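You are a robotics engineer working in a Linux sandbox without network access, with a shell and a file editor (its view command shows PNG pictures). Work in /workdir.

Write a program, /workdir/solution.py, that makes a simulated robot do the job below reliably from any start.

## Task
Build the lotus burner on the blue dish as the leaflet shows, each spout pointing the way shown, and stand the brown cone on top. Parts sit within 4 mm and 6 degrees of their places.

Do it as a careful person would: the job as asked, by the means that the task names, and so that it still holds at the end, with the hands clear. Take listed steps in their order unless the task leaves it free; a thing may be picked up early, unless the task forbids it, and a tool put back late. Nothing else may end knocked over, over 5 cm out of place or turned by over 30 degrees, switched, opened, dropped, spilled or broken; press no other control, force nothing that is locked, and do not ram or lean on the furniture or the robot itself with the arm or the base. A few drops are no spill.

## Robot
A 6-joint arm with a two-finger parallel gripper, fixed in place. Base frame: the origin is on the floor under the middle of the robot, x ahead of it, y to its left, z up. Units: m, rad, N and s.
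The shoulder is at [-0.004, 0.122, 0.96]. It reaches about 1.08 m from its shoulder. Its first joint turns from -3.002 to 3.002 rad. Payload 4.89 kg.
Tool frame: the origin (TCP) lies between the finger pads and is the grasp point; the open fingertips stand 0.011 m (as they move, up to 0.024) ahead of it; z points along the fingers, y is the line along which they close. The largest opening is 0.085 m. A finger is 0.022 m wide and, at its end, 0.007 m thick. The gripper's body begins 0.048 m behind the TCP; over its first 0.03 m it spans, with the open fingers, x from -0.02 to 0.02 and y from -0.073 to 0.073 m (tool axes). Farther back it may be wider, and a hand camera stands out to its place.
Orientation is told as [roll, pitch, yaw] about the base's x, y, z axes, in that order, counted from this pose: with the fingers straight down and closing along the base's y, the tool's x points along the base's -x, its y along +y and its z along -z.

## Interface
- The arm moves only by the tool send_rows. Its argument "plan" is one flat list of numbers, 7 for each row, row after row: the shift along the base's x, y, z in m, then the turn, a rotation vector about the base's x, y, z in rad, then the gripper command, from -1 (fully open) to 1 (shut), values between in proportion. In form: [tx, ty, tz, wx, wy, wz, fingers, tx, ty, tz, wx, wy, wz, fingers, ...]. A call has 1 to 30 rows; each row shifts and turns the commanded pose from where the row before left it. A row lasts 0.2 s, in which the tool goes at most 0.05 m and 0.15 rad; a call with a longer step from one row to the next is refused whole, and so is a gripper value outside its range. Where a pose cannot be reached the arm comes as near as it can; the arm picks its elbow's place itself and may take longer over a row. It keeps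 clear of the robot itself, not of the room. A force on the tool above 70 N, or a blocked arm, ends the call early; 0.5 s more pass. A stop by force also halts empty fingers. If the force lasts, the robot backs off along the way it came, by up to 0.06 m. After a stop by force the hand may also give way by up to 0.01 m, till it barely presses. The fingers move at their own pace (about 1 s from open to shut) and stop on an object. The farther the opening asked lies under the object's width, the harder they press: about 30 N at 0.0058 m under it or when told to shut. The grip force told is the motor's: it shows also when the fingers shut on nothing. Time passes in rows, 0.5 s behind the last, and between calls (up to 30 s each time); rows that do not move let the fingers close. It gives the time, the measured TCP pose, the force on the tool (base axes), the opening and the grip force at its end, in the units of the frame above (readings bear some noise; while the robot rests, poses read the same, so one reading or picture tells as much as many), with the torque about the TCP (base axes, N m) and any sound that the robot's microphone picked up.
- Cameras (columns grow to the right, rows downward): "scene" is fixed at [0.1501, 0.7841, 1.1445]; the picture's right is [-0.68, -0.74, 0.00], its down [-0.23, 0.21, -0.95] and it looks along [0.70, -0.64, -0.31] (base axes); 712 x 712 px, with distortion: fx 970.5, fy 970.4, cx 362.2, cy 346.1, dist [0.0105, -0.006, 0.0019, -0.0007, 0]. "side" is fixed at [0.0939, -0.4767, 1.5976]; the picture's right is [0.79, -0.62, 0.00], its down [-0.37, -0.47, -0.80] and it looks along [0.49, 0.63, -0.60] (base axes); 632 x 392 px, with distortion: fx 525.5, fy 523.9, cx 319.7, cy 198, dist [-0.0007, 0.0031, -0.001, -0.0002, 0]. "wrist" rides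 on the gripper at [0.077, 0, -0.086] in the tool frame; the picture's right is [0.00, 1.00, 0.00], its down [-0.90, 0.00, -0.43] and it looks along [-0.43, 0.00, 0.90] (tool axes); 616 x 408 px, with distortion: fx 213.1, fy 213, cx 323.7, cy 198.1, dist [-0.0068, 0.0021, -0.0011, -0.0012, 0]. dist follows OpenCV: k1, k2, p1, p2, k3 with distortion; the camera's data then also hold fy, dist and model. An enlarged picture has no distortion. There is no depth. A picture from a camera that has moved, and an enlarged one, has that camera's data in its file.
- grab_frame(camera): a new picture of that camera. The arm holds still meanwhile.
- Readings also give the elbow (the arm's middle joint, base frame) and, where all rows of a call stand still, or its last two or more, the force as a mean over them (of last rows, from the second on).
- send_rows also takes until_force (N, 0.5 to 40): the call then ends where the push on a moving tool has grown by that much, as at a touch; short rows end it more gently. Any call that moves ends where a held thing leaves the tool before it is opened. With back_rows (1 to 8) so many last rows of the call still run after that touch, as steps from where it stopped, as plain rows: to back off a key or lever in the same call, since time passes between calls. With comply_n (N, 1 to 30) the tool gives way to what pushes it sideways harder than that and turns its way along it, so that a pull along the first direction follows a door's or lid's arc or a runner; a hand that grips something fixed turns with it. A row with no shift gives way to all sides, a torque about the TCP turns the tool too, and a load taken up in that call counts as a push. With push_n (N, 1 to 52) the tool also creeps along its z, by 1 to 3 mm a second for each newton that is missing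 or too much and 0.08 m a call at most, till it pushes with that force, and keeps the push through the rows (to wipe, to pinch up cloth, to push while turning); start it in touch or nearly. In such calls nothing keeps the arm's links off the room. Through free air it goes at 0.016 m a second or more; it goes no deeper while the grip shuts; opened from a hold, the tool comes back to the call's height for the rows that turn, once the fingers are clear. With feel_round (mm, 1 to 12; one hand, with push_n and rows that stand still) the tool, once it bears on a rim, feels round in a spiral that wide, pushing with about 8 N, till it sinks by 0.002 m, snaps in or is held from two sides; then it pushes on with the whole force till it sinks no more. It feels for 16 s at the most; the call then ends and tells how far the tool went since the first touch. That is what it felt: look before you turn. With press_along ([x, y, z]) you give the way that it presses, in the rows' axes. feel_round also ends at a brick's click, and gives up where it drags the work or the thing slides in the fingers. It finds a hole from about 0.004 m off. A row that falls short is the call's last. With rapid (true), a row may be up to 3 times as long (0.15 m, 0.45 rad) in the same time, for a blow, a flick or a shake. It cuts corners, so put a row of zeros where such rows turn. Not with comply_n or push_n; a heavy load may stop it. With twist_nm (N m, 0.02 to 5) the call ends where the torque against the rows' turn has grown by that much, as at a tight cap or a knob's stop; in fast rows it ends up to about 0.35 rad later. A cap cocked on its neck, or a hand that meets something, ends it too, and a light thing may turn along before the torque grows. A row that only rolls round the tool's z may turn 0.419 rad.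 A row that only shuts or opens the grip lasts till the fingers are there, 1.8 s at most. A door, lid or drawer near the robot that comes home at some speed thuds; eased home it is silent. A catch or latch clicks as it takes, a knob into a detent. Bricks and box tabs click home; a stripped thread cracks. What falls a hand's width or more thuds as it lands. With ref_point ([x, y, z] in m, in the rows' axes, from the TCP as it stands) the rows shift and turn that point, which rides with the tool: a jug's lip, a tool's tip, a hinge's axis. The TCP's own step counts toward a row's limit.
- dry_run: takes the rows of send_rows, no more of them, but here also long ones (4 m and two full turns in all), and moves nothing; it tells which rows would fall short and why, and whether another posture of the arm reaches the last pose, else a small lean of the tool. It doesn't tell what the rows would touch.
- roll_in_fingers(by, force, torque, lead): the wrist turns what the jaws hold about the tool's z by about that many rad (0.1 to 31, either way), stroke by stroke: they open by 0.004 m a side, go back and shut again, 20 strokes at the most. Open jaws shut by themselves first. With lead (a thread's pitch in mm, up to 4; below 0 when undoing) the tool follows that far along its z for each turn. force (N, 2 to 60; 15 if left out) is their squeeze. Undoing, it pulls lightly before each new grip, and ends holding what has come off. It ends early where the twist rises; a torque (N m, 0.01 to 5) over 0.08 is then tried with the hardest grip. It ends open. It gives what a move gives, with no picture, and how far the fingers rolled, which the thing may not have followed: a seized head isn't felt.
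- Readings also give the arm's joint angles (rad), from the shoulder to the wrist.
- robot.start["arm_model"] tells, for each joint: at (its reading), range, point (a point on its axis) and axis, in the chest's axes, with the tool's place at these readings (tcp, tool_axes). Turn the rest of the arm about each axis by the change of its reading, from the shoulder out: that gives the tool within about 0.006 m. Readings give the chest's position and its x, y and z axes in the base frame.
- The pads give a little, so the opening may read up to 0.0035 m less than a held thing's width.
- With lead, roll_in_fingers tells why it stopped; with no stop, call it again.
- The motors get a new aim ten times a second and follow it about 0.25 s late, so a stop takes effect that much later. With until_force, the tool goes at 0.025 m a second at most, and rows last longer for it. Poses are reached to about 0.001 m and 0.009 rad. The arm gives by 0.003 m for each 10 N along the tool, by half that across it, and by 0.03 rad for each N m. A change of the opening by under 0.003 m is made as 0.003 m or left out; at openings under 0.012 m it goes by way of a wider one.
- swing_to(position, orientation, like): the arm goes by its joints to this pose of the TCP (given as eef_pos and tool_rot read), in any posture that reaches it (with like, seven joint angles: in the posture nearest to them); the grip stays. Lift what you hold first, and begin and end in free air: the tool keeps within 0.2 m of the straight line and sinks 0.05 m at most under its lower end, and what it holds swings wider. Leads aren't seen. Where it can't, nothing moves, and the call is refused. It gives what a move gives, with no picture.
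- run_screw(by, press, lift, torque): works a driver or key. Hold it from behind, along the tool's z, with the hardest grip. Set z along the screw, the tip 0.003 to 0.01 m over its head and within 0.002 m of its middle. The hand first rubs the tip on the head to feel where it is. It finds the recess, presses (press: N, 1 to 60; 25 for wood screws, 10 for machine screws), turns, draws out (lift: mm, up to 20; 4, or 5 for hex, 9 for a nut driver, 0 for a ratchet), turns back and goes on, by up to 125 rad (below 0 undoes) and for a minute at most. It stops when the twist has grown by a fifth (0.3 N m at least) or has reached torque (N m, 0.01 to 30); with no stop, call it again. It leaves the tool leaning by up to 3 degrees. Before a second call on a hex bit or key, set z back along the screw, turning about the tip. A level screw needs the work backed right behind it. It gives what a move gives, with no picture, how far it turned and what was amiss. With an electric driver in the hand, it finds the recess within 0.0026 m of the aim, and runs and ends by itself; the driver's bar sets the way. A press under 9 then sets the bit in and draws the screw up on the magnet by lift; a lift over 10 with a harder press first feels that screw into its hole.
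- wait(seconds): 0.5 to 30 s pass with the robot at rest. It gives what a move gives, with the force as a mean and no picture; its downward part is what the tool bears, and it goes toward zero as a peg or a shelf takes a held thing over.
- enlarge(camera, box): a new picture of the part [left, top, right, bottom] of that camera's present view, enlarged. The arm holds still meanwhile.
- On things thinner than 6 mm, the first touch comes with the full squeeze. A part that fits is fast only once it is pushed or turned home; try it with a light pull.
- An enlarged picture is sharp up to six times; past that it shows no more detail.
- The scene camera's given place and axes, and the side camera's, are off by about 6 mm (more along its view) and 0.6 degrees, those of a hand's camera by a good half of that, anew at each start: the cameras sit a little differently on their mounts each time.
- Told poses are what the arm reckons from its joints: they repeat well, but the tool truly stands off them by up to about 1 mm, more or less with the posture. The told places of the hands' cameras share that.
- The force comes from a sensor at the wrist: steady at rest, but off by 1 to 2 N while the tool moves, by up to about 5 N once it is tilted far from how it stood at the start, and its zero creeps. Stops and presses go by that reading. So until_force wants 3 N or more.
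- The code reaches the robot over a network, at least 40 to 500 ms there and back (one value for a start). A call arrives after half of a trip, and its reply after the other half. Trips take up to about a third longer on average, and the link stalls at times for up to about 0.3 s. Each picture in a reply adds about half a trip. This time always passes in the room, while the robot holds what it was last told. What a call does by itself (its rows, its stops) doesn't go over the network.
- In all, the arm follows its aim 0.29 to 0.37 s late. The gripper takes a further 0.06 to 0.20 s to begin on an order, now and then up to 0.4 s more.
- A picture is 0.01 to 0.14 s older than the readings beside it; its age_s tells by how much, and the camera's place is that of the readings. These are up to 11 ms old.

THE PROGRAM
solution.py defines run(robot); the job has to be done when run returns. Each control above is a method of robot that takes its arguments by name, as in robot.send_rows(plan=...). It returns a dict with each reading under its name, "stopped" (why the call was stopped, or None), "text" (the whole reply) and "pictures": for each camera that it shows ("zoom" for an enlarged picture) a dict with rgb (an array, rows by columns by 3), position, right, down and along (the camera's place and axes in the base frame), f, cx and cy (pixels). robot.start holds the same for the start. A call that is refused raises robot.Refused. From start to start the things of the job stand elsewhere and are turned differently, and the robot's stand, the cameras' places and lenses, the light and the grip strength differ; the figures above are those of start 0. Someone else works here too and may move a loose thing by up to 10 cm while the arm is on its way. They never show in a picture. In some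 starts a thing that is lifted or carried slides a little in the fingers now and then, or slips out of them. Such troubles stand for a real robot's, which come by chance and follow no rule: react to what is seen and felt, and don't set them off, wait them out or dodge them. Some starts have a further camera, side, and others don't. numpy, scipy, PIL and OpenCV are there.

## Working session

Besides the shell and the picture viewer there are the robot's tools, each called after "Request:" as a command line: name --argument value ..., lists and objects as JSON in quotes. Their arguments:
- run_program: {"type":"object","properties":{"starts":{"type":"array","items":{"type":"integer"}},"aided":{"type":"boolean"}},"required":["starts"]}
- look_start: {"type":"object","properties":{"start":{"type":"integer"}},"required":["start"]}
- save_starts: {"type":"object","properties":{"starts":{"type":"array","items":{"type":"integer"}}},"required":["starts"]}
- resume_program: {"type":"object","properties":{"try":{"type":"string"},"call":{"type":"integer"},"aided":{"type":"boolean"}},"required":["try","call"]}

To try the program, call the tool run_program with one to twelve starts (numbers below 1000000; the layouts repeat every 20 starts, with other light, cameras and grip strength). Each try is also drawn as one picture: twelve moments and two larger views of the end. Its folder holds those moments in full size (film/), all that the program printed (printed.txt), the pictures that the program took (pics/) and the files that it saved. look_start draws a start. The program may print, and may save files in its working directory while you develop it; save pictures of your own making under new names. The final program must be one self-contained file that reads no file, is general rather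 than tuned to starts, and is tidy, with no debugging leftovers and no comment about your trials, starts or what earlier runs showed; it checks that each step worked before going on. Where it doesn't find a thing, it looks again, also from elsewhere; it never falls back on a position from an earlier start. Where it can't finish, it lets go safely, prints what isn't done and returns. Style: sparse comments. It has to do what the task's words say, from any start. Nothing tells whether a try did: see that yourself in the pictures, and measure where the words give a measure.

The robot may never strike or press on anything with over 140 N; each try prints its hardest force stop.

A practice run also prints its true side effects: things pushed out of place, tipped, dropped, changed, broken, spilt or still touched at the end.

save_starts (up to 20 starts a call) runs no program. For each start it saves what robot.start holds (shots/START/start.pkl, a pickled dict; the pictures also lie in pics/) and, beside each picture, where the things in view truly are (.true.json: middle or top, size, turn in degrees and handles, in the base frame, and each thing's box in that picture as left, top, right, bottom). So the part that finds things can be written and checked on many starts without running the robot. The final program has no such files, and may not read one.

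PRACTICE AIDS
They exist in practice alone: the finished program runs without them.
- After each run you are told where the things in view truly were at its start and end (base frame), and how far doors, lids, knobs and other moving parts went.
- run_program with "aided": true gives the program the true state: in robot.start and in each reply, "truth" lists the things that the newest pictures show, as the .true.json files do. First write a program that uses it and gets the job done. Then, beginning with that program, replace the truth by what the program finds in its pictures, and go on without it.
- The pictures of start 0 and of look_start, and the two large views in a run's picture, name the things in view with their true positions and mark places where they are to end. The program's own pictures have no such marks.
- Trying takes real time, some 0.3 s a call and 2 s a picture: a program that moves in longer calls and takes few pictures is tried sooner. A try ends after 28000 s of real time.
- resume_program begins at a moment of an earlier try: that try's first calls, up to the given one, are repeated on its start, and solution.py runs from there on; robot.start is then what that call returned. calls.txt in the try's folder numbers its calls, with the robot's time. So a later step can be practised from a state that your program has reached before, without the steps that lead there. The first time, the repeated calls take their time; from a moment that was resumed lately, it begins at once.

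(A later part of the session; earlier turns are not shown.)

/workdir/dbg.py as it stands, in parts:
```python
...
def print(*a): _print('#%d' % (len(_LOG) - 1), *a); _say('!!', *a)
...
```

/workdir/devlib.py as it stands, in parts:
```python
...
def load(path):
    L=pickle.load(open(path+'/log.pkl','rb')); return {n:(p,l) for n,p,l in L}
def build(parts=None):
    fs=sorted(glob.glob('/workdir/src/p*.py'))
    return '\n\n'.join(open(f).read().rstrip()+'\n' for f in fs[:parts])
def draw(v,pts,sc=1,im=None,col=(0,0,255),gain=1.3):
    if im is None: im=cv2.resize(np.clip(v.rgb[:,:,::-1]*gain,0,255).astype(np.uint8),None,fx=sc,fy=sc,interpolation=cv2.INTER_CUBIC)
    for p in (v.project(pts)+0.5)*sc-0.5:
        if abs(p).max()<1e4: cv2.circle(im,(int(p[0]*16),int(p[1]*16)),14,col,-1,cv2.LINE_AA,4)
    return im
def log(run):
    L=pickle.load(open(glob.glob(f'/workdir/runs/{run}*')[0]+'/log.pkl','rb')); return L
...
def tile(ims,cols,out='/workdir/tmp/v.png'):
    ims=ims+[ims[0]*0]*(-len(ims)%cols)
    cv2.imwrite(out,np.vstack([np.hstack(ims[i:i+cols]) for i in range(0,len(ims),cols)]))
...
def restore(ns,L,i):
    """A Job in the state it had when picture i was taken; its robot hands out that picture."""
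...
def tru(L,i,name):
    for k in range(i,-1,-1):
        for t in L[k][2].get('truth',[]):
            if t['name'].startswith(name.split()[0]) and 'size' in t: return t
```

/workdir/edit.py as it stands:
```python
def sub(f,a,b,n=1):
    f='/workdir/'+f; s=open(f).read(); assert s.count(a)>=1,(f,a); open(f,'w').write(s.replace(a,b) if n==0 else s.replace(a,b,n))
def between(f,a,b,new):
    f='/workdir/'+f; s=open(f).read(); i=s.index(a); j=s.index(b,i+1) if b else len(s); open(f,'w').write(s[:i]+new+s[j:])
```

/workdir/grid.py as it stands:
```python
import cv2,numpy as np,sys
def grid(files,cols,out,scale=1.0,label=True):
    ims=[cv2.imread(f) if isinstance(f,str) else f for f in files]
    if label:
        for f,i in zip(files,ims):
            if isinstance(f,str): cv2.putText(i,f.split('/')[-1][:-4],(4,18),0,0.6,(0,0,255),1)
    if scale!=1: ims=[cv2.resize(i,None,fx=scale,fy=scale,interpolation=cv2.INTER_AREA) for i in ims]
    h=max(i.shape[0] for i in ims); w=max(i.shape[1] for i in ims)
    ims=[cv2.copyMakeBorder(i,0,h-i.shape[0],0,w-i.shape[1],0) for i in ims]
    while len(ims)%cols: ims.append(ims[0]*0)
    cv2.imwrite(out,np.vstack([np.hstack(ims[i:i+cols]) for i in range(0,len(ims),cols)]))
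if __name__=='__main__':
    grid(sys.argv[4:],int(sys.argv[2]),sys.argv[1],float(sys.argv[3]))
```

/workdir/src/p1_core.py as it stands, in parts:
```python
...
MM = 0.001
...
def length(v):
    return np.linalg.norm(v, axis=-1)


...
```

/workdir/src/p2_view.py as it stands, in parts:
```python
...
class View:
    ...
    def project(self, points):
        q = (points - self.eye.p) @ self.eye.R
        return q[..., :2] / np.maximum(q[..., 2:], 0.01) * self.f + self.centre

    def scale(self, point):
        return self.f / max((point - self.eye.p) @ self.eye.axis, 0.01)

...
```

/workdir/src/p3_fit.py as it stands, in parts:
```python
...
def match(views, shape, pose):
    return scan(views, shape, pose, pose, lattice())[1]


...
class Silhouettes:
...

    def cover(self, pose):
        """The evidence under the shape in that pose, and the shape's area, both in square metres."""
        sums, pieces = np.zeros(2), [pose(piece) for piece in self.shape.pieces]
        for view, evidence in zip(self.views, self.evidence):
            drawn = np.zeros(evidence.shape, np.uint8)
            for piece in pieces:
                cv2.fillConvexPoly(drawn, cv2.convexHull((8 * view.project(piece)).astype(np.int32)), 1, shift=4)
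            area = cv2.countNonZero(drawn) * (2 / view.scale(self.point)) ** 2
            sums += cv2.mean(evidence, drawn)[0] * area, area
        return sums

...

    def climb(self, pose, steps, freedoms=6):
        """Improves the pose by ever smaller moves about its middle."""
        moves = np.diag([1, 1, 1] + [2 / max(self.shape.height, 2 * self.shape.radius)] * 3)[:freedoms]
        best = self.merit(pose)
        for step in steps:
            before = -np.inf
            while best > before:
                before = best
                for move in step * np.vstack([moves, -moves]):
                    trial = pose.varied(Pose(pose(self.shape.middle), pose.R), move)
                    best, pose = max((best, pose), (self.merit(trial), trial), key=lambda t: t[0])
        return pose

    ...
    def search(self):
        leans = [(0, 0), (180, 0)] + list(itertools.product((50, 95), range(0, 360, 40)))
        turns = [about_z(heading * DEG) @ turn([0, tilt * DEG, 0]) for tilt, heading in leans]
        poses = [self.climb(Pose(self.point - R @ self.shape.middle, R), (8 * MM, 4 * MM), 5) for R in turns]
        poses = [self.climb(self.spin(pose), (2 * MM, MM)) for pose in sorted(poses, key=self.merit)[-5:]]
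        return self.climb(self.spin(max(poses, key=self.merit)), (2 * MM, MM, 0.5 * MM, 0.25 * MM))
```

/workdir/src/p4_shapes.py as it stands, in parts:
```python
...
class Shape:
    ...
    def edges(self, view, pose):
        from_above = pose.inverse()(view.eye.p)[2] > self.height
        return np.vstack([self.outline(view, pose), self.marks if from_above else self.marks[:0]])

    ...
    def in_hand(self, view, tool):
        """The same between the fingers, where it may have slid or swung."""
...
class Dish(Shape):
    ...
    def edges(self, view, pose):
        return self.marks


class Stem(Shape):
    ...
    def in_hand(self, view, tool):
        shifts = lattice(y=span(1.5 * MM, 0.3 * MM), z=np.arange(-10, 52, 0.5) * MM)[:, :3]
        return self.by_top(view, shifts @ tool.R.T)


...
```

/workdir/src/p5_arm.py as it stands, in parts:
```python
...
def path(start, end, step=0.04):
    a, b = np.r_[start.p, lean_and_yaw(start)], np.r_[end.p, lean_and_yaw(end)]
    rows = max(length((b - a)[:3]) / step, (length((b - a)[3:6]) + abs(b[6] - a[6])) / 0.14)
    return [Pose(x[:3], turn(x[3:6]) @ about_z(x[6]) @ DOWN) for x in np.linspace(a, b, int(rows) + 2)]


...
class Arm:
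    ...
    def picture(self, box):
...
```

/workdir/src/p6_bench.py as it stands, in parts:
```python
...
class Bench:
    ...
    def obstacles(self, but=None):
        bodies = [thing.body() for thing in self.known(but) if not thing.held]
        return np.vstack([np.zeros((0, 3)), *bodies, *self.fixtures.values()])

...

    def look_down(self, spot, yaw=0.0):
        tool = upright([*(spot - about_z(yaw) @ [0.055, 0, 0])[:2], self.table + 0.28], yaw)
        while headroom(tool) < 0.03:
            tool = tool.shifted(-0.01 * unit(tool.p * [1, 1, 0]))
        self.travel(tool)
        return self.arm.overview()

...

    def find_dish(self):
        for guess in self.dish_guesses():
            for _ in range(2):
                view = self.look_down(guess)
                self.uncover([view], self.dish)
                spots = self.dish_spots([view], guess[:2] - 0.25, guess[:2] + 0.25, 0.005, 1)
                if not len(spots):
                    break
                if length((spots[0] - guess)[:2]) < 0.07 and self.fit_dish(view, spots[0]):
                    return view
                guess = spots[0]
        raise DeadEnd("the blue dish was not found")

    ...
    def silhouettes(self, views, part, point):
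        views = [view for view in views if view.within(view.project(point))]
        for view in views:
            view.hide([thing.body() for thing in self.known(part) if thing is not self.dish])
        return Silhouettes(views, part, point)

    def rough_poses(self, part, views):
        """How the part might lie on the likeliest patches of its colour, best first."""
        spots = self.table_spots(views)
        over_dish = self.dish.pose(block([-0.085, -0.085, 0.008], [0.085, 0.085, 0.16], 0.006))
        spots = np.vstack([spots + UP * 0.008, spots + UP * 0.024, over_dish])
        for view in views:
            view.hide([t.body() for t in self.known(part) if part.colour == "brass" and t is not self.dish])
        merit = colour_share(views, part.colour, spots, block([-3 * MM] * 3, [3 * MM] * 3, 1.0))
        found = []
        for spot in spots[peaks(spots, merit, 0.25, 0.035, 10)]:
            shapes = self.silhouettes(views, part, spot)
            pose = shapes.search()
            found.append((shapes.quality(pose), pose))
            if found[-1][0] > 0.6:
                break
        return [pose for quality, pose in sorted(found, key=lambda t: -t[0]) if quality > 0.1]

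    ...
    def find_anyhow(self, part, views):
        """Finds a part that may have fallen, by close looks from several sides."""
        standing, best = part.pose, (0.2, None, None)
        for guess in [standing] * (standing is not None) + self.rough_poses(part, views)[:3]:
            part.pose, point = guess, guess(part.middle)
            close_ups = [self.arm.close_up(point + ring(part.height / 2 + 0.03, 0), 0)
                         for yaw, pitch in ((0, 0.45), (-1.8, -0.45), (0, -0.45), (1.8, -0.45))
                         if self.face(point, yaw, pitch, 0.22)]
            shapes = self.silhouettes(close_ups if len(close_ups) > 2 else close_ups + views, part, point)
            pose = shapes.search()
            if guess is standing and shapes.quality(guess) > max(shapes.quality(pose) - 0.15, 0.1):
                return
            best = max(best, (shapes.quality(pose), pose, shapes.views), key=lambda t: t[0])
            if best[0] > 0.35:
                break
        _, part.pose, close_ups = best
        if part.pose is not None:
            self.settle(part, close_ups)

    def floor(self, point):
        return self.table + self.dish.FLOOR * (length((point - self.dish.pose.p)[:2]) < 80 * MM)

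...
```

```bash
cd /workdir && cat dbg.py x5.py devlib.py edit.py mk.py; ls runs | tail -20
```

```text
# ======== development only
import pickle as _pk, time as _tm, traceback as _tb, sys as _sys
np.set_printoptions(suppress=True, precision=2, linewidth=170)
_LOG = []; _T = {}; _J = []
class _Rec:
    def __init__(s, r):
        s._r = r; s.start = r.start; s.Refused = r.Refused
        if 'wrist' not in (s.start.get('pictures') or {}):
            s.start = {**r.wait(seconds=0.5), 'pictures': {c: r.grab_frame(camera=c)['pictures'][c] for c in ('scene', 'wrist')}}
        s._note('start', {}, s.start)
    def _note(s, n, k, o):
        _LOG.append((n, k, {a: b for a, b in o.items() if a != 'pictures'}, {c: {**p, 'rgb': cv2.imencode('.png', p['rgb'], [cv2.IMWRITE_PNG_COMPRESSION, 6])[1]} for c, p in (o.get('pictures') or {}).items()}))
        if o.get('pictures') and _J:
            j = _J[0]; P = lambda q: None if q is None else (q.p, q.R)
            _LOG[-1][2]['snap'] = dict(things={t.name: (P(t.pose), t.held, t.placed) for t in j.parts + [j.dish]}, mount=j.arm.mount, table=j.table, hold=P(j.arm.hold), fixtures=dict(j.fixtures), by=[f.name for f in _tb.extract_stack()[:-2] if f.name != 'f'][-5:])
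        if o.get('stopped') and 'until_force' not in k: print('STOP', o['stopped'])
        for l in o.get('text', '').split('\n'):
            if 'sound' in l.lower() or 'heard' in l.lower(): print(l[:150])
        for t in o.get('truth', []):
            if 'size' in t: _T[t['name']] = t
    def __getattr__(s, n):
        def f(**k):
            o = getattr(s._r, n)(**k); s._note(n, k, o); return o
        return f
_DET = open('detail.txt', 'w'); _print = print
def _say(*a): _print('#%d' % (len(_LOG) - 1), *a, file=_DET, flush=True)
def print(*a): _print('#%d' % (len(_LOG) - 1), *a); _say('!!', *a)
def _rel(a, b):
    d = a.inverse() * b; return np.r_[d.p * 1000, rotvec(d.R) / DEG]
def _wrap(cls, name, after):
    old = getattr(cls, name)
    def f(s, *a, **k):
        pre = {'hold': getattr(s, 'arm', s).hold, 'poses': {t.name: t.pose for t in (s.parts + [s.dish] if hasattr(s, 'parts') else [])}}
        r = old(s, *a, **k); after(s, a, r, pre); return r
    setattr(cls, name, f)
_last = {}
_refine, _scan = refine, scan
def refine(*a, **k):
    r = _refine(*a, **k); _last['share'] = round(float(r[1]), 2); _last['fit'] = r[0]; return r
def scan(*a, **k):
    r = _scan(*a, **k); _last['col' if len(a) > 5 else 'con'] = round(float(r[1]), 2); _last.setdefault('seq', []).append(round(float(r[1]), 2)); return r
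def _truth(part):
    t = [t for n, t in _T.items() if n.startswith(part.name.split()[0])]
    if not t or part.pose is None: return ''
    c = part.pose(UP * (0.042 if 'cone' in part.name else part.height) / 2 + np.array([0.006 * part.has_spout, 0, 0]))
    return 'vs truth %s %s' % (np.round((c - t[0]['centre']) * 1000, 1), round(wrap(part.pose.heading - t[0]['yaw'] * DEG) / DEG, 1) if part.has_spout else '')
_wrap(Bench, 'calibrate', lambda s, a, r, p: _say('cal', s.dish.pose.p * 1000, round(s.dish.pose.heading / DEG, 1), s.arm.mount * 1000))
_wrap(Bench, 'survey', lambda s, a, r, p: _say('survey', [(q.name[:3], None if q.pose is None else np.round(q.pose.p[:2] * 1000).tolist()) for q in s.parts if not q.placed], list(s.fixtures)))
_wrap(Bench, 'sight', lambda s, a, r, p: _say('  sight', a[0].name, r, _last['seq'][-1], _last['share'], (_last['fit'].p - p['poses'][a[0].name].p)[:2] * 1000, round(wrap(_last['fit'].heading - p['poses'][a[0].name].heading) / DEG, 1), _truth(a[0])))
_wrap(Bench, 'follow_dish', lambda s, a, r, p: _say('  dish', r, _last['share'], _rel(p['poses']['blue dish'], _last['fit'])[[0, 1, 5]]))
_wrap(Job, 'grasping', lambda s, a, r, p: _say('grasp', a[0].name, r[0] and ('yaw', round(lean_and_yaw(r[0])[3] / DEG), 'lean', round(180 - r[0].tilt / DEG), 'in part', round(180 - (a[0].pose.inverse() * r[0]).tilt / DEG)), 'room', round(r[1] * 1000, 1)))
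def _mh(s, a, r, p):
    q = s.arm.hold; h = p['hold']
    if (not r and h.tilt > 2.8) or length(q.p - h.p) > 0.003 or length(rotvec(q.R @ h.R.T)) > 0.05: print('hold', s.arm.held.name, r, (q.p - h.p) * 1000, rotvec(q.R @ h.R.T) / DEG)
    _say('  hold' if h.tilt > 2.8 else '  leaning hold', r, _last['seq'][-1], _last['share'], 'foot', (q.p - h.p) * 1000, 'rot', rotvec(q.R @ h.R.T) / DEG, 'w', s.arm.width, _truth(s.arm.held))
_wrap(Job, 'measure_hold', _mh)
_lg = Job.let_go
def _lg2(s, level):
    part = s.arm.held
    if s.arm.hold.tilt < 2.8:
        s.arm.close_up(part.body()); print('before letting go', part.name, 'tilt', round(part.pose.tilt / DEG), 'true', _tt(part), _truth(part))
    return _lg(s, level)
Job.let_go = _lg2
_wrap(Job, 'pick_fallen', lambda s, a, r, p: (s.arm.close_up(a[0].body()), print('lifted', a[0].name, 'tilt', round(a[0].pose.tilt / DEG), 'true', _tt(a[0]), _truth(a[0]), 'waist', round(a[0].pose.inverse()(s.arm.pose([0, 0, 0.018]))[2] * 1000))))
_wrap(Job, 'park', lambda s, a, r, p: print('parked', a[0].name, round(a[0].pose.tilt / DEG), 'true', _tt(a[0])))
def _tt(part):
    t = [t for n, t in _T.items() if n.startswith(part.name.split()[0])]; return t[0].get('tilt') if t else None
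_q = {}
_srch = Silhouettes.search
def _s2(s):
    r = _srch(s); _q['q'] = round(s.quality(r), 2); _say('   search', s.shape.name, len(s.views), r(s.shape.middle) * 1000, round(r.tilt / DEG), _q['q']); return r
Silhouettes.search = _s2
_wrap(Bench, 'find_anyhow', lambda s, a, r, p: print('found', a[0].name, None if a[0].pose is None else round(a[0].pose.tilt / DEG), 'true', _tt(a[0]), 'q', _q.get('q'), _truth(a[0])[9:].split(']')[0]))
_wrap(Job, 'in_the_way', lambda s, a, r, p: print('in the way of', a[0].name, ':', r.name))
def _fl(s, a, r, p):
    if s.held and (not r or a[1:2] == (5,)):
        g = _J[0].goal(s.held) if s.held.base.pose else Pose([0, 0, 0]); _say('  feel', r, (s.held.pose.p - g.p) * 1000, 'F', s.state['contact_force'])
_wrap(Arm, 'feel', _fl)
_wrap(Job, 'place', lambda s, a, r, p: _say('PLACED', a[0].name, _rel(s.dish.pose * a[0].place, a[0].pose), 't', s.arm.state['time_s']))
_init = Job.__init__
def _i(s, r): _init(s, r); _J.append(s)
Job.__init__ = _i
def _final():
    d = _T.get('blue pond dish'); j = _J[0]
    if not d: return
    D = Pose([*d['centre'][:2], 0.74], about_z(d['yaw'] * DEG)); out = []
    for part in j.parts:
        t = [t for n, t in _T.items() if n.startswith(part.name.split()[0])]
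        if not t: continue
        g = D * part.place; c = g(UP * (0.042 if 'cone' in part.name else part.height) / 2 + np.array([0.006 * part.has_spout, 0, 0]))
        out.append('%s %.1f' % (part.name[:3], length(c - t[0]['centre']) * 1000) + ('/%.0f' % (wrap(t[0]['yaw'] * DEG - g.heading) / DEG) if part.has_spout else '') + (' tilt %s' % t[0]['tilt'] if t[0].get('tilt', 0) > 1.5 else ''))
    print('TRUE', ', '.join(out))
_run = run
def run(robot):
    t = _tm.process_time()
    try: _run(_Rec(robot))
    except Exception: _tb.print_exc(file=_sys.stdout)
    _final()
    print('cpu', round(_tm.process_time() - t), 'calls', len(_LOG))
    _pk.dump(_LOG, open('log.pkl', 'wb'))
# test: tips the cone over again and again and lets the program stand it up
def _build(s):
    s.attempt(s.survey); cone = s.parts[-1]; arm = s.arm
    rng = np.random.default_rng(int(s.table * 1e7))
    for k in range(3):
        def drop():
            s.rise(); s.pick(cone, False); s.lift(cone)
            spot = s.free_spot(s.dish.pose.p + np.r_[rng.uniform(-0.12, 0.0), rng.uniform(-0.2, 0.2), 0])
            a = rng.uniform(-1.5, 1.5)
            if k == 1:
                pts = KDTree(np.vstack([p.body() for p in s.parts[:-1]] + list(s.fixtures.values()))[:, :2])
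                c = s.dish.pose.p + ring(0.112, 0, 24); spot = c[pts.query(c[:, :2])[0].argmax()]
                d = s.dish.pose.p - spot; a = wrap(np.arctan2(d[1], d[0]) + rng.choice([-1, 1]) * 1.0)
            sg = 1 if abs(a) < 1.6 else -1
            tool = upright(np.zeros(3), a if sg > 0 else wrap(a + np.pi), sg * 0.85)
            tool = tool.shifted(spot + UP * 0.04 - (tool * arm.hold)(cone.middle))
            s.travel(tool); arm.release(PLAY); s.robot.wait(seconds=1.0); cone.lost(''); print('== dropped', k)
        if s.attempt(drop): s.attempt(s.back_off)
        for _ in range(12):
            if cone.pose is not None and not (cone.in_doubt or cone.fallen or cone.held): break
            if s.attempt(s.step): s.attempt(s.back_off)
        else: return print('GAVE UP')
Job.build = _build
import pickle,glob,os,sys,numpy as np,cv2
from grid import grid
np.set_printoptions(suppress=True,linewidth=170,precision=2)
def load(path):
    L=pickle.load(open(path+'/log.pkl','rb')); return {n:(p,l) for n,p,l in L}
def build(parts=None):
    fs=sorted(glob.glob('/workdir/src/p*.py'))
    return '\n\n'.join(open(f).read().rstrip()+'\n' for f in fs[:parts])
def draw(v,pts,sc=1,im=None,col=(0,0,255),gain=1.3):
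    if im is None: im=cv2.resize(np.clip(v.rgb[:,:,::-1]*gain,0,255).astype(np.uint8),None,fx=sc,fy=sc,interpolation=cv2.INTER_CUBIC)
    for p in (v.project(pts)+0.5)*sc-0.5:
        if abs(p).max()<1e4: cv2.circle(im,(int(p[0]*16),int(p[1]*16)),14,col,-1,cv2.LINE_AA,4)
    return im
def log(run):
    L=pickle.load(open(glob.glob(f'/workdir/runs/{run}*')[0]+'/log.pkl','rb')); return L
def pic(L,i):
    p=dict(list(L[i][3].values())[0]); p['rgb']=cv2.imdecode(p['rgb'],1); return p
def sheet(L,idx,cols=3,sc=0.9,out='/workdir/tmp/v.png'):
    ims=[]
    for i in idx:
        im=cv2.resize(pic(L,i)['rgb'][:,:,::-1].copy(),(int(616*sc),int(411*sc))); cv2.putText(im,str(i),(4,18),0,0.6,(0,0,255),2); ims.append(im)
    tile(ims,cols,out)
def tile(ims,cols,out='/workdir/tmp/v.png'):
    ims=ims+[ims[0]*0]*(-len(ims)%cols)
    cv2.imwrite(out,np.vstack([np.hstack(ims[i:i+cols]) for i in range(0,len(ims),cols)]))
def calls(L,a,b):
    for i in range(a,b):
        n,k,o,_=L[i]; p=np.reshape(k['plan'],(-1,7)) if 'plan' in k else None
        print(i,n,'' if p is None else (len(p),np.round(p[:,:3].sum(0)*1000,1).tolist(),np.round(p[:,3:6].sum(0),2).tolist(),round(p[-1,6],2)),{a:b for a,b in k.items() if a not in('plan','camera')},*[o.get(x) for x in('time_s','eef_pos','contact_force','width','gripper_force','stopped') if x in o])
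def restore(ns,L,i):
    """A Job in the state it had when picture i was taken; its robot hands out that picture."""
    class R:
        start={**L[0][2],'pictures':{'wrist':{**L[0][3]['wrist'],'rgb':cv2.imdecode(L[0][3]['wrist']['rgb'],1)}}}
        def enlarge(s,**k): return {'pictures':{'zoom':pic(L,i)}}
    j=ns['Job'](R()); Pose=ns['Pose']; s=L[i][2]['snap']; P=lambda q: None if q is None else Pose(*q)
    j.arm.state=[L[k][2] for k in range(i) if 'eef_pos' in L[k][2]][-1]
    j.arm.mount,j.table,j.arm.hold,j.calibrated=s['mount'],s['table'],P(s['hold']),True
    j.fixtures=dict(s.get('fixtures',{}))
    for t in j.parts+[j.dish]:
        q,t.held,t.placed=s['things'][t.name]; t.pose=P(q)
        if t.held: j.arm.held=t
    return j
def tru(L,i,name):
    for k in range(i,-1,-1):
        for t in L[k][2].get('truth',[]):
            if t['name'].startswith(name.split()[0]) and 'size' in t: return t
def sub(f,a,b,n=1):
    f='/workdir/'+f; s=open(f).read(); assert s.count(a)>=1,(f,a); open(f,'w').write(s.replace(a,b) if n==0 else s.replace(a,b,n))
def between(f,a,b,new):
    f='/workdir/'+f; s=open(f).read(); i=s.index(a); j=s.index(b,i+1) if b else len(s); open(f,'w').write(s[:i]+new+s[j:])
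import sys
from devlib import build
open('/workdir/solution.py','w').write(build()+(open('/workdir/dbg.py').read() if 'final' not in sys.argv else '')+''.join('\n'+open(f).read() for f in sys.argv[1:] if f.endswith('.py')))
018_start147
018_start148
019_start145
019_start147
020_start149
020_start150
020_start151
020_start152
020_start153
020_start154
020_start155
020_start156
020_start160
020_start161
020_start162
020_start163
021_start149
021_start150
021_start151
021_start154
```

```bash
cd /workdir && for s in 149 151 154 150; do echo == $s; cat runs/021_start$s/printed.txt | cut -c1-150 | head -50; done; grep -n search runs/021_start149/detail.txt | head -40
```

```text
== 149
#41 == dropped 0
#72 found brown cone 98 true 100 q 0.96 [ 0.7 -0.1  0. 
#87 lifted brown cone tilt 98 true 100 vs truth [-0.1  0.3  0.1]  waist 22
#95 before letting go brown cone tilt 100 true 100 vs truth [-0.4  0.6 -0.4] 
#98 parked brown cone 100 true 100
#125 found brown cone 73 true 100 q 0.83 [-17.  189.5  40.1
#138 the brown cone was not gripped properly
#168 found brown cone 66 true 100 q 0.83 [ -7.1 189.6  43. 
#173 the brown cone does not lie where it lay
#202 found brown cone 68 true 100 q 0.81 [ -5.9 190.6  43.2
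#207 the brown cone does not lie where it lay
#235 found brown cone 79 true 100 q 0.83 [-15.6 189.9  35. 
#248 the brown cone was not gripped properly
#278 found brown cone 75 true 100 q 0.81 [ -8.9 189.3  45. 
#283 the brown cone does not lie where it lay
#284 GAVE UP
#288 Not done: short stem, medium stem, long stem, green bowl, yellow bowl, pink bowl, brown cone
#288 TRUE sho 204.7, med 205.4, lon 150.2, gre 153.0/-63, yel 212.7/42, pin 221.0/-73, bro 240.7 tilt 100
#288 cpu 71 calls 289
== 151
#40 == dropped 0
#71 found brown cone 39 true 100 q 0.49 [-149.7  440.9   35.4
#77 the brown cone does not lie where it lay
#109 found brown cone 123 true 100 q 0.51 [-149.1  444.6   21.2
#114 the brown cone does not lie where it lay
#146 found brown cone 37 true 100 q 0.51 [-154.7  436.9   39.9
#152 the brown cone does not lie where it lay
#184 found brown cone 122 true 100 q 0.54 [-143.9  443.5   20.4
#189 the brown cone does not lie where it lay
#221 found brown cone 124 true 100 q 0.6 [-151.   446.6   14.9
#227 the brown cone does not lie where it lay
#259 found brown cone 38 true 100 q 0.47 [-156.7  439.9   37.7
#265 the brown cone does not lie where it lay
#266 GAVE UP
#269 Not done: short stem, medium stem, long stem, green bowl, yellow bowl, pink bowl, brown cone
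#269 TRUE sho 143.0, med 205.7, lon 150.4, gre 165.6/-100, yel 250.5/130, pin 220.4/-76, bro 237.9 tilt 100
#269 cpu 75 calls 270
== 154
#39 == dropped 0
#58 found brown cone 0 true 0 q 0.92 [-0.3  0.2  0.3
#76 == dropped 1
#95 found brown cone 0 true 0 q 0.92 [-0.2  0.7  0.3
#115 == dropped 2
#146 found brown cone 99 true 100 q 0.87 [1.  1.1 0.1
#158 lifted brown cone tilt 99 true 99 vs truth [ 0.7 -0.   0.6]  waist 18
#163 before letting go brown cone tilt 100 true 99 vs truth [ 0.8 -0.4  0.5] 
#166 parked brown cone 100 true 100
#197 found brown cone 97 true 100 q 0.89 [-0.1 -0.1  0.3
#209 lifted brown cone tilt 97 true 99 vs truth [-0.4 -0.3  0.9]  waist 18
#217 before letting go brown cone tilt 0 true 0 vs truth [-0.7  1.2  0.5] 
#222 parked brown cone 0 true 0
#225 Not done: short stem, medium stem, long stem, green bowl, yellow bowl, pink bowl, brown cone
#225 TRUE sho 245.2, med 205.4, lon 150.1, gre 298.4/167, yel 278.7/173, pin 214.9/-149, bro 241.4
#225 cpu 45 calls 226
== 150
#34 hold brown cone False [0. 0. 0.] [0. 0. 0.]
#38 == dropped 0
#69 found brown cone 94 true 100 q 0.7 [1.1 1.4 1.4
#81 the brown cone has shifted in the fingers
#90 before letting go brown cone tilt 0 true 5 vs truth [0.6 7.7 8.8] 
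#95 parked brown cone 0 true 0
#109 hold brown cone False [0. 0. 0.] [0. 0. 0.]
#113 == dropped 1
#144 found brown cone 98 true 100 q 0.76 [1.2 2.2 0.2
#157 lifted brown cone tilt 98 true 99 vs truth [-1.   1.4  1.6]  waist 20
#165 before letting go brown cone tilt 100 true 100 vs truth [0.1 1.5 0.6] 
#168 parked brown cone 100 true 100
#187 found brown cone 107 true 100 q 0.8 [0.9 0.8 0.8
#201 before letting go brown cone tilt 106 true 100 vs truth [-0.7 -7.2  2.8] 
#204 the brown cone slid in the fingers and was set back
#224 found brown cone 104 true 100 q 0.79 [0.8 0.8 0.3
#236 the brown cone was not gripped properly
#258 found brown cone 99 true 99 q 0.81 [1.2 1.1 0.9
#270 lifted brown cone tilt 99 true 99 vs truth [0.2 2.1 1. ]  waist 33
#278 before letting go brown cone tilt 0 true 1 vs truth [ 0.5  0.1 -1.6] 
#283 parked brown cone 0 true 0
#297 hold brown cone False [0. 0. 0.] [0. 0. 0.]
#301 == dropped 2
#332 found brown cone 100 true 100 q 0.71 [ 1.2  1.7 -0.2
#346 before letting go brown cone tilt 100 true 100 vs truth [ 4.1 -3.7  2.3] 
#349 the brown cone slid in the fingers and was set back
#381 found brown cone 100 true 100 q 0.72 [ 0.1  2.1 -0.3
#393 lifted brown cone tilt 100 true 100 vs truth [-1.   0.5  0.3]  waist 17
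#398 before letting go brown cone tilt 0 true 1 vs truth [ 0.6  0.4 -1. ] 
#403 parked brown cone 0 true 0
#406 Not done: short stem, medium stem, long stem, green bowl, yellow bowl, pink bowl, brown cone
#406 TRUE sho 183.7, med 205.4, lon 150.4, gre 260.5/-156, yel 217.4/148, pin 214.1/-29, bro 235.8
#406 cpu 74 calls 407
8:#64    search brown cone 7 [670.71 330.72 746.22] 106 0.63
9:#72    search brown cone 4 [670.26 330.02 747.86] 98 0.96
18:#121    search brown cone 7 [661.67 307.82 745.16] 124 0.38
19:#121    search brown cone 5 [649.33 497.56 783.77] 68 0.92
20:#125    search brown cone 7 [643.92 498.68 788.79] 73 0.83
26:#164    search brown cone 6 [739.41 416.71 751.61] 14 -0.11
27:#164    search brown cone 7 [661.92 308.23 745.98] 113 0.42
28:#164    search brown cone 5 [649.29 497.99 787.93] 66 0.93
29:#168    search brown cone 7 [651.97 498.64 791.63] 66 0.83
35:#198    search brown cone 6 [737.37 409.01 760.97] 13 -0.09
36:#198    search brown cone 7 [661.36 308.7  746.68] 112 0.45
37:#198    search brown cone 5 [651.71 499.72 790.34] 72 0.95
38:#202    search brown cone 7 [653.23 499.72 791.84] 68 0.81
44:#231    search brown cone 6 [771.83 406.92 751.94] 100 0.17
45:#231    search brown cone 7 [660.78 307.82 746.04] 107 0.43
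46:#231    search brown cone 5 [649.15 496.48 783.13] 70 0.92
47:#235    search brown cone 7 [645.37 499.01 783.77] 79 0.83
53:#274    search brown cone 7 [661.1  308.53 746.66] 114 0.52
54:#274    search brown cone 5 [647.51 498.03 783.56] 68 0.92
55:#278    search brown cone 7 [650.13 498.37 793.7 ] 75 0.81
```

```bash
cd /workdir && grep -n "hold" runs/021_start150/detail.txt | head; grep -n "hold" runs/020_start150/detail.txt | tail -6; cat > t1.py <<'E'
from devlib import *
exec(build())
L=log('021_start150')
ims=[]
for i in (34,109,297):
    j=restore(globals(),L,i); part=j.arm.held; v=j.arm.picture([0,0,1,1])
    pose,ok=part.in_hand(v,j.arm.pose); print(ok,match([v],part,pose),match([v],part,part.pose),(pose.p-part.pose.p)*1000)
    ims+= [draw(v,pose(part.edges(v,pose)[:,:3]),gain=1.0)]
tile(ims,2)
E
python3 t1.py
```

```text
6:#34 !! hold brown cone False [0. 0. 0.] [0. 0. 0.]
7:#34   hold False 0.61 0.55 foot [0. 0. 0.] rot [0. 0. 0.] w 0.018 vs truth [1.1 1.1 0.2] 
23:#109 !! hold brown cone False [0. 0. 0.] [0. 0. 0.]
24:#109   hold False 0.67 0.58 foot [0. 0. 0.] rot [0. 0. 0.] w 0.018 vs truth [1.2 0.  0.5] 
66:#297 !! hold brown cone False [0. 0. 0.] [0. 0. 0.]
67:#297   hold False 0.67 0.61 foot [0. 0. 0.] rot [0. 0. 0.] w 0.0175 vs truth [ 0.7 -0.3  0.5] 
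94:#236   hold True 0.94 0.75 foot [-0.43  0.69 -0.35] rot [ 0.07  0.35 -0.02] w 0.0444 vs truth [-0.4 -0.8 -1.1] -0.4
95:#242   hold True 0.94 0.7 foot [0.47 0.01 0.11] rot [-0.12  0.19 -0.07] w 0.0444 vs truth [ 0.1 -1.2 -1.5] 0.2
104:#265   hold True 0.95 0.55 foot [ 0.12  0.01 -0.24] rot [ 0.3  -0.11  0.  ] w 0.0185 vs truth [ 0.3 -0.3 -0.7] 
107:#269   hold True 0.94 0.52 foot [ 0.2   0.31 -0.99] rot [ 0.15 -0.03 -0.  ] w 0.0185 vs truth [-0.5 -0.2  0.5] 
108:#271   hold True 0.96 0.64 foot [-0.23 -0.61 -0.29] rot [ 0.08 -0.21  0.  ] w 0.0185 vs truth [-0.2 -0.2  0.7] 
109:#274   hold True 0.97 0.68 foot [0.31 0.31 0.37] rot [ 0.11 -0.1   0.  ] w 0.0185 vs truth [-0.1 -0.7  0.1] 
False 0.6126784180340015 0.5703539062630046 [2.28 2.03 5.98]
False 0.6737682819366455 0.6543437865647403 [0.35 0.13 0.89]
False 0.6653517755595121 0.6630080106646515 [-0.2   0.76  0.16]
```

View /workdir/tmp/v.png

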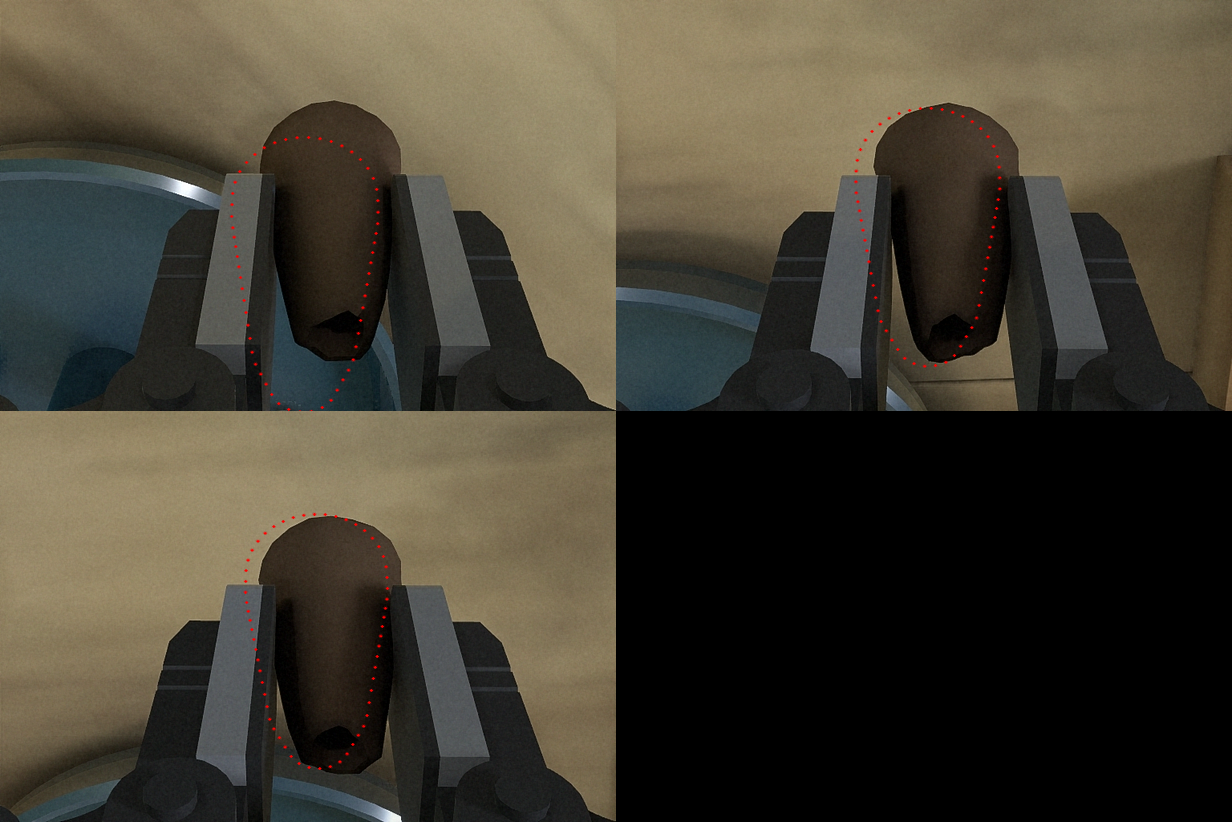

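```bash
cd /workdir && grep -h "cal " runs/020_start150/detail.txt runs/021_start150/detail.txt; cat cal_reg.py | head -40
```

```text
#20 cal [767.7  317.51 739.42] -84.6 [-3.22  2.7  11.97 -4.19 -4.41 -3.54]
#19 cal [768.35 320.83 740.35] -84.6 [ 0.12  3.85 11.34 -3.87 -4.54 -3.8 ]
import sys
from devlib import *
from multiprocessing import Pool
exec(build().replace("            if share > 0.7 and view.sees(view.project(pose(points)))","            DBG.append((round(float(share),2),np.round((pose.p-self.dish.pose.p)*1000).astype(int).tolist()))\n            if share > 0.7 and view.sees(view.project(pose(points)))").replace("        if share < 0.55","        DBG.append(round(float(share),2))\n        if share < 0.55"))
def data(d):
    f='/tmp/cal_'+d.split('/')[-1]+'.pkl'
    if not os.path.exists(f):
        L=pickle.load(open(d+'/log.pkl','rb'))[:30]; pickle.dump(L,open(f,'wb'))
    return pickle.load(open(f,'rb'))
def one(d):
    global DBG; DBG=[]
    cv2.setNumThreads(1); L=data(d)
    idx=[i for i,l in enumerate(L) if l[0]=='enlarge' and 'snap' in l[2]]
    if not idx or 'by' not in L[idx[0]][2]['snap']: return
    cal=[i for i in idx if 'calibrate' in L[i][2]['snap']['by']]
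    if not cal: return
    pre=[i for i in idx if i<cal[0]][-5:]
    V={}
    for i in pre+cal: V[i]=restore(globals(),L,i).arm.picture([0,0,1,1])
    j=restore(globals(),L,cal[0]); j.calibrated=False; it=list(cal)
    if 'p' in sys.argv:
        rng=np.random.default_rng(int(d[-3:])); e=rng.normal(size=6)*[2,2,4,3.6,3.6,3.6]*2.2*MM
        for v in V.values():
            v.told=v.told*Pose(e[:3],turn(e[3:])).inverse(); v.remount(np.zeros(6))
        v=V[pre[0]]; g=j.dish.pose.p; j.dish.pose=None; j.table=0.74
        sp=j.dish_spots([v], g[:2] - 0.25, g[:2] + 0.25, 0.005, 1)
        if not j.fit_dish(v,sp[0]): return d[5:],'NO FIT',e*1000
    j.face=lambda *a: bool(it); j.arm.close_up=lambda *a: V[it.pop(0)]
    try: j.calibrate([V[i] for i in pre])
    except Trouble as e: DBG.append(str(e))
    t=tru(L,cal[-1],'blue')
    return d[5:],len(cal),(j.dish.pose.p-np.r_[t['centre'][:2],0.74])*1000,j.arm.mount*1000,DBG if 'v' in sys.argv else DBG[-1]
if __name__=='__main__':
    ds=[d for a in sys.argv[1:] if a[0]=='0' for d in sorted(glob.glob(f'runs/{a}*')) if os.path.exists(d+'/log.pkl')]
    with Pool(2) as p:
        for r in p.imap(one,ds):
            if r: print(*r)
```

```bash
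cd /workdir && python3 cal_reg.py 021
```

```text
021_start149 4 [ 0.28 -0.05  0.32] [ 2.93  0.63 -1.69  2.02  1.52 -0.94] 0.9
021_start150 4 [-0.36 -0.58  0.19] [-3.21  3.27 11.26 -3.56 -4.75 -3.86] 0.94
021_start151 5 [ 0.25 -0.06  0.08] [-0.73 -0.21  5.45 -2.6  -2.03 -4.25] 0.9
021_start154 5 [-0.43  0.42  0.32] [-0.11  0.76  3.08 -5.35  0.82  0.17] 0.87
```

```bash
cd /workdir
python3 - <<'E'
from edit import *
between('src/p3_fit.py','    def cover(self, pose):','    def climb(self','''    def drawings(self, pose):
        """For each view: its evidence, the shape's silhouette and a pixel's width in metres."""
        pieces = [pose(piece) for piece in self.shape.pieces]
        for view, evidence in zip(self.views, self.evidence):
            drawn = np.zeros(evidence.shape, np.uint8)
            for piece in pieces:
                cv2.fillConvexPoly(drawn, cv2.convexHull((8 * view.project(piece)).astype(np.int32)), 1, shift=4)
            yield evidence, drawn, 2 / view.scale(self.point)

    def merit(self, pose):
        return sum(cv2.mean(evidence, drawn)[0] * cv2.countNonZero(drawn) * pixel ** 2
                   for evidence, drawn, pixel in self.drawings(pose))

    def quality(self, pose):
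        """Up to 1, where the colour fills the silhouette and ends there."""
        inside, around = [0.0], [0.0]
        for evidence, drawn, pixel in self.drawings(pose):
            gaps = cv2.distanceTransform(1 - drawn, cv2.DIST_L2, 3) * pixel
            inside = np.r_[inside, evidence[gaps == 0]]
            around = np.r_[around, evidence[(gaps > 4 * MM) & (gaps < 15 * MM)] > 0]
        return inside.mean() - 2 * around.mean()

''')
sub('src/p6_bench.py','''            found.append((shapes.quality(pose), pose))
''','''            found.append((shapes.quality(pose) * self.borne(part, pose), pose))
''')
sub('src/p6_bench.py','''            best = max(best, (shapes.quality(pose), pose, shapes.views), key=lambda t: t[0])
''','''            best = max(best, (shapes.quality(pose) * self.borne(part, pose), pose, shapes.views), key=lambda t: t[0])
''')
sub('src/p6_bench.py','''    def rough_poses(self''','''    def borne(self, part, pose):
        """Whether the part would rest on something in that pose."""
        body = pose(part.solid)
        over_floor = body[:, 2].min() - self.floor(pose(part.middle))
        return -0.015 < min(over_floor, KDTree(self.obstacles(part)).query(body)[0].min()) < 0.012

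    def rough_poses(self''')
E
cat > rough_reg.py <<'E'
import sys
from devlib import *
from multiprocessing import Pool
exec(build().replace("            if found[-1][0] > 0.6:","            DBG.append((round(shapes.quality(pose),2),int(self.borne(part,pose)),pose(part.middle)))\n            if found[-1][0] > 0.6:"))
def one(d):
    global DBG
    cv2.setNumThreads(1); L=pickle.load(open(d+'/log.pkl','rb')); out=[]; ov=[]; cl=[]
    def flush():
        global DBG; DBG=[]
        j=restore(globals(),L,cl[0]); V=[restore(globals(),L,i).arm.picture([0,0,1,1]) for i in ov]
        j0=restore(globals(),L,ov[0]); eye=j.arm.picture([0,0,1,1])
        part=min((p for p in j.parts if p.pose is not None and not p.placed),key=lambda p:length(eye.project(p.pose(p.middle))-eye.size/2))
        guess=part.pose; part.pose=None
        t=tru(L,cl[-1],part.name); c=np.array(t['centre'])
        j.rough_poses(part,V)
        s=j.silhouettes([restore(globals(),L,i).arm.picture([0,0,1,1]) for i in cl[:4]],part,guess(part.middle)); p=s.search()
        out.append((d[5:],cl[0],part.name[:3],[(float(q),b,int(length(m-c)*1000)) for q,b,m in DBG],'close',round(s.quality(p),2),int(j.borne(part,p)),int(length(p(part.middle)-c)*1000)))
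    for i,l in enumerate(L):
        by=l[2].get('snap',{}).get('by',[])
        if l[0]!='enlarge': continue
        if 'find_anyhow' in by: cl.append(i); continue
        if cl:
            if ov and len(out)<4: flush()
            ov,cl=[],[]
        if 'look_down' in by:
            if 'find_dish' in by: ov=[]
            ov.append(i)
    return out
if __name__=='__main__':
    ds=[d for a in sys.argv[1:] if a[0]=='0' for d in sorted(glob.glob(f'runs/{a}*')) if os.path.exists(d+'/log.pkl')]
    with Pool(2) as p:
        for r in p.imap(one,ds):
            for x in r: print(*x)
E
ls runs/01[2-6]*/log.pkl; time python3 rough_reg.py 021 020_start163 014 015 016
```

```text
runs/012_start126/log.pkl
runs/012_start131/log.pkl
runs/012_start136/log.pkl
runs/013_start121/log.pkl
runs/013_start122/log.pkl
runs/013_start129/log.pkl
runs/016_start133/log.pkl
021_start149 66 bro [(0.63, 1, 2)] close 0.95 1 1
021_start149 123 bro [(0.37, 1, 4), (-0.58, 0, 192), (-0.57, 0, 194), (-0.67, 1, 200), (-0.33, 1, 125), (-0.14, 1, 167), (-0.66, 1, 201), (0.18, 1, 654), (-0.23, 1, 188), (-0.46, 0, 209)] close -0.29 1 192
021_start149 166 bro [(-0.38, 1, 133), (0.41, 1, 3), (-0.58, 0, 193), (-0.62, 0, 192), (-0.64, 1, 200), (0.62, 0, 711), (-0.16, 1, 188), (-0.16, 1, 168), (-0.68, 1, 203), (-0.59, 0, 208)] close -0.05 0 203
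021_start149 200 bro [(-0.34, 1, 127), (0.44, 1, 2), (-0.58, 0, 195), (-0.6, 0, 194), (-0.67, 0, 208), (0.1, 0, 651), (-0.16, 1, 167), (-0.72, 1, 203), (-0.16, 1, 183), (-0.5, 0, 212)] close -0.1 0 206
021_start150 63 bro [(0.68, 1, 3)] close 0.69 1 1
021_start150 138 bro [(0.72, 1, 3)] close 0.7 1 3
021_start150 181 bro [(0.72, 1, 2)] close 0.78 1 2
021_start150 218 bro [(0.71, 1, 3)] close 0.77 1 2
021_start151 65 bro [(0.55, 1, 2), (0.25, 1, 408), (-0.05, 1, 338), (-0.66, 1, 463), (-0.62, 0, 465), (-0.13, 1, 338), (-0.74, 1, 475), (-0.12, 1, 329), (-0.67, 1, 463), (-0.76, 1, 491)] close -0.5 0 466
021_start151 103 bro [(0.55, 1, 2), (-0.15, 1, 336), (-0.64, 0, 463), (-0.66, 0, 480), (-0.76, 1, 475), (-0.05, 1, 330), (-0.63, 1, 464), (-0.08, 1, 325), (-0.05, 1, 330), (-0.7, 0, 465)] close -0.6 0 470
021_start151 140 bro [(0.54, 1, 2), (-0.07, 1, 337), (-0.6, 0, 459), (-0.59, 1, 460), (-0.79, 0, 496), (-0.87, 1, 473), (-0.06, 1, 330), (-0.1, 1, 331), (-0.15, 1, 336), (-0.63, 1, 459)] close -0.46 0 464
021_start151 178 bro [(0.55, 1, 1), (-0.08, 1, 336), (-0.57, 1, 461), (-0.57, 0, 462), (-0.62, 1, 462), (-0.02, 1, 324), (-0.06, 1, 330), (-0.87, 0, 503), (0.1, 1, 417), (-0.55, 0, 462)] close -0.59 0 467
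021_start154 52 bro [(0.71, 1, 2)] close 0.92 1 0
021_start154 89 bro [(0.67, 1, 1)] close 0.85 1 0
021_start154 140 bro [(0.75, 1, 3)] close 0.86 1 1
021_start154 191 bro [(0.74, 1, 2)] close 0.89 1 1
020_start163 242 pin [(0.86, 1, 10)] close 0.9 1 11
020_start163 334 bro [(0.54, 1, 1), (-0.72, 1, 185), (-0.71, 1, 185), (-0.23, 1, 138), (-0.3, 1, 217), (-0.69, 1, 184), (-0.36, 0, 193), (0.11, 0, 518), (-0.77, 0, 184), (-0.8, 0, 182)] close 0.82 1 1
020_start163 389 bro [(0.68, 1, 3)] close 0.33 1 2
020_start163 427 bro [(0.77, 1, 2)] close 0.67 1 1
016_start133 44 lon [(0.16, 0, 16), (0.14, 0, 14), (0.17, 0, 16), (0.14, 0, 15), (0.14, 0, 14), (0.15, 0, 13), (0.26, 0, 13), (0.29, 0, 14), (0.22, 0, 16), (0.35, 0, 12)] close 0.31 1 1
real	0m42.891s
user	1m20.769s
sys	0m1.315s
```

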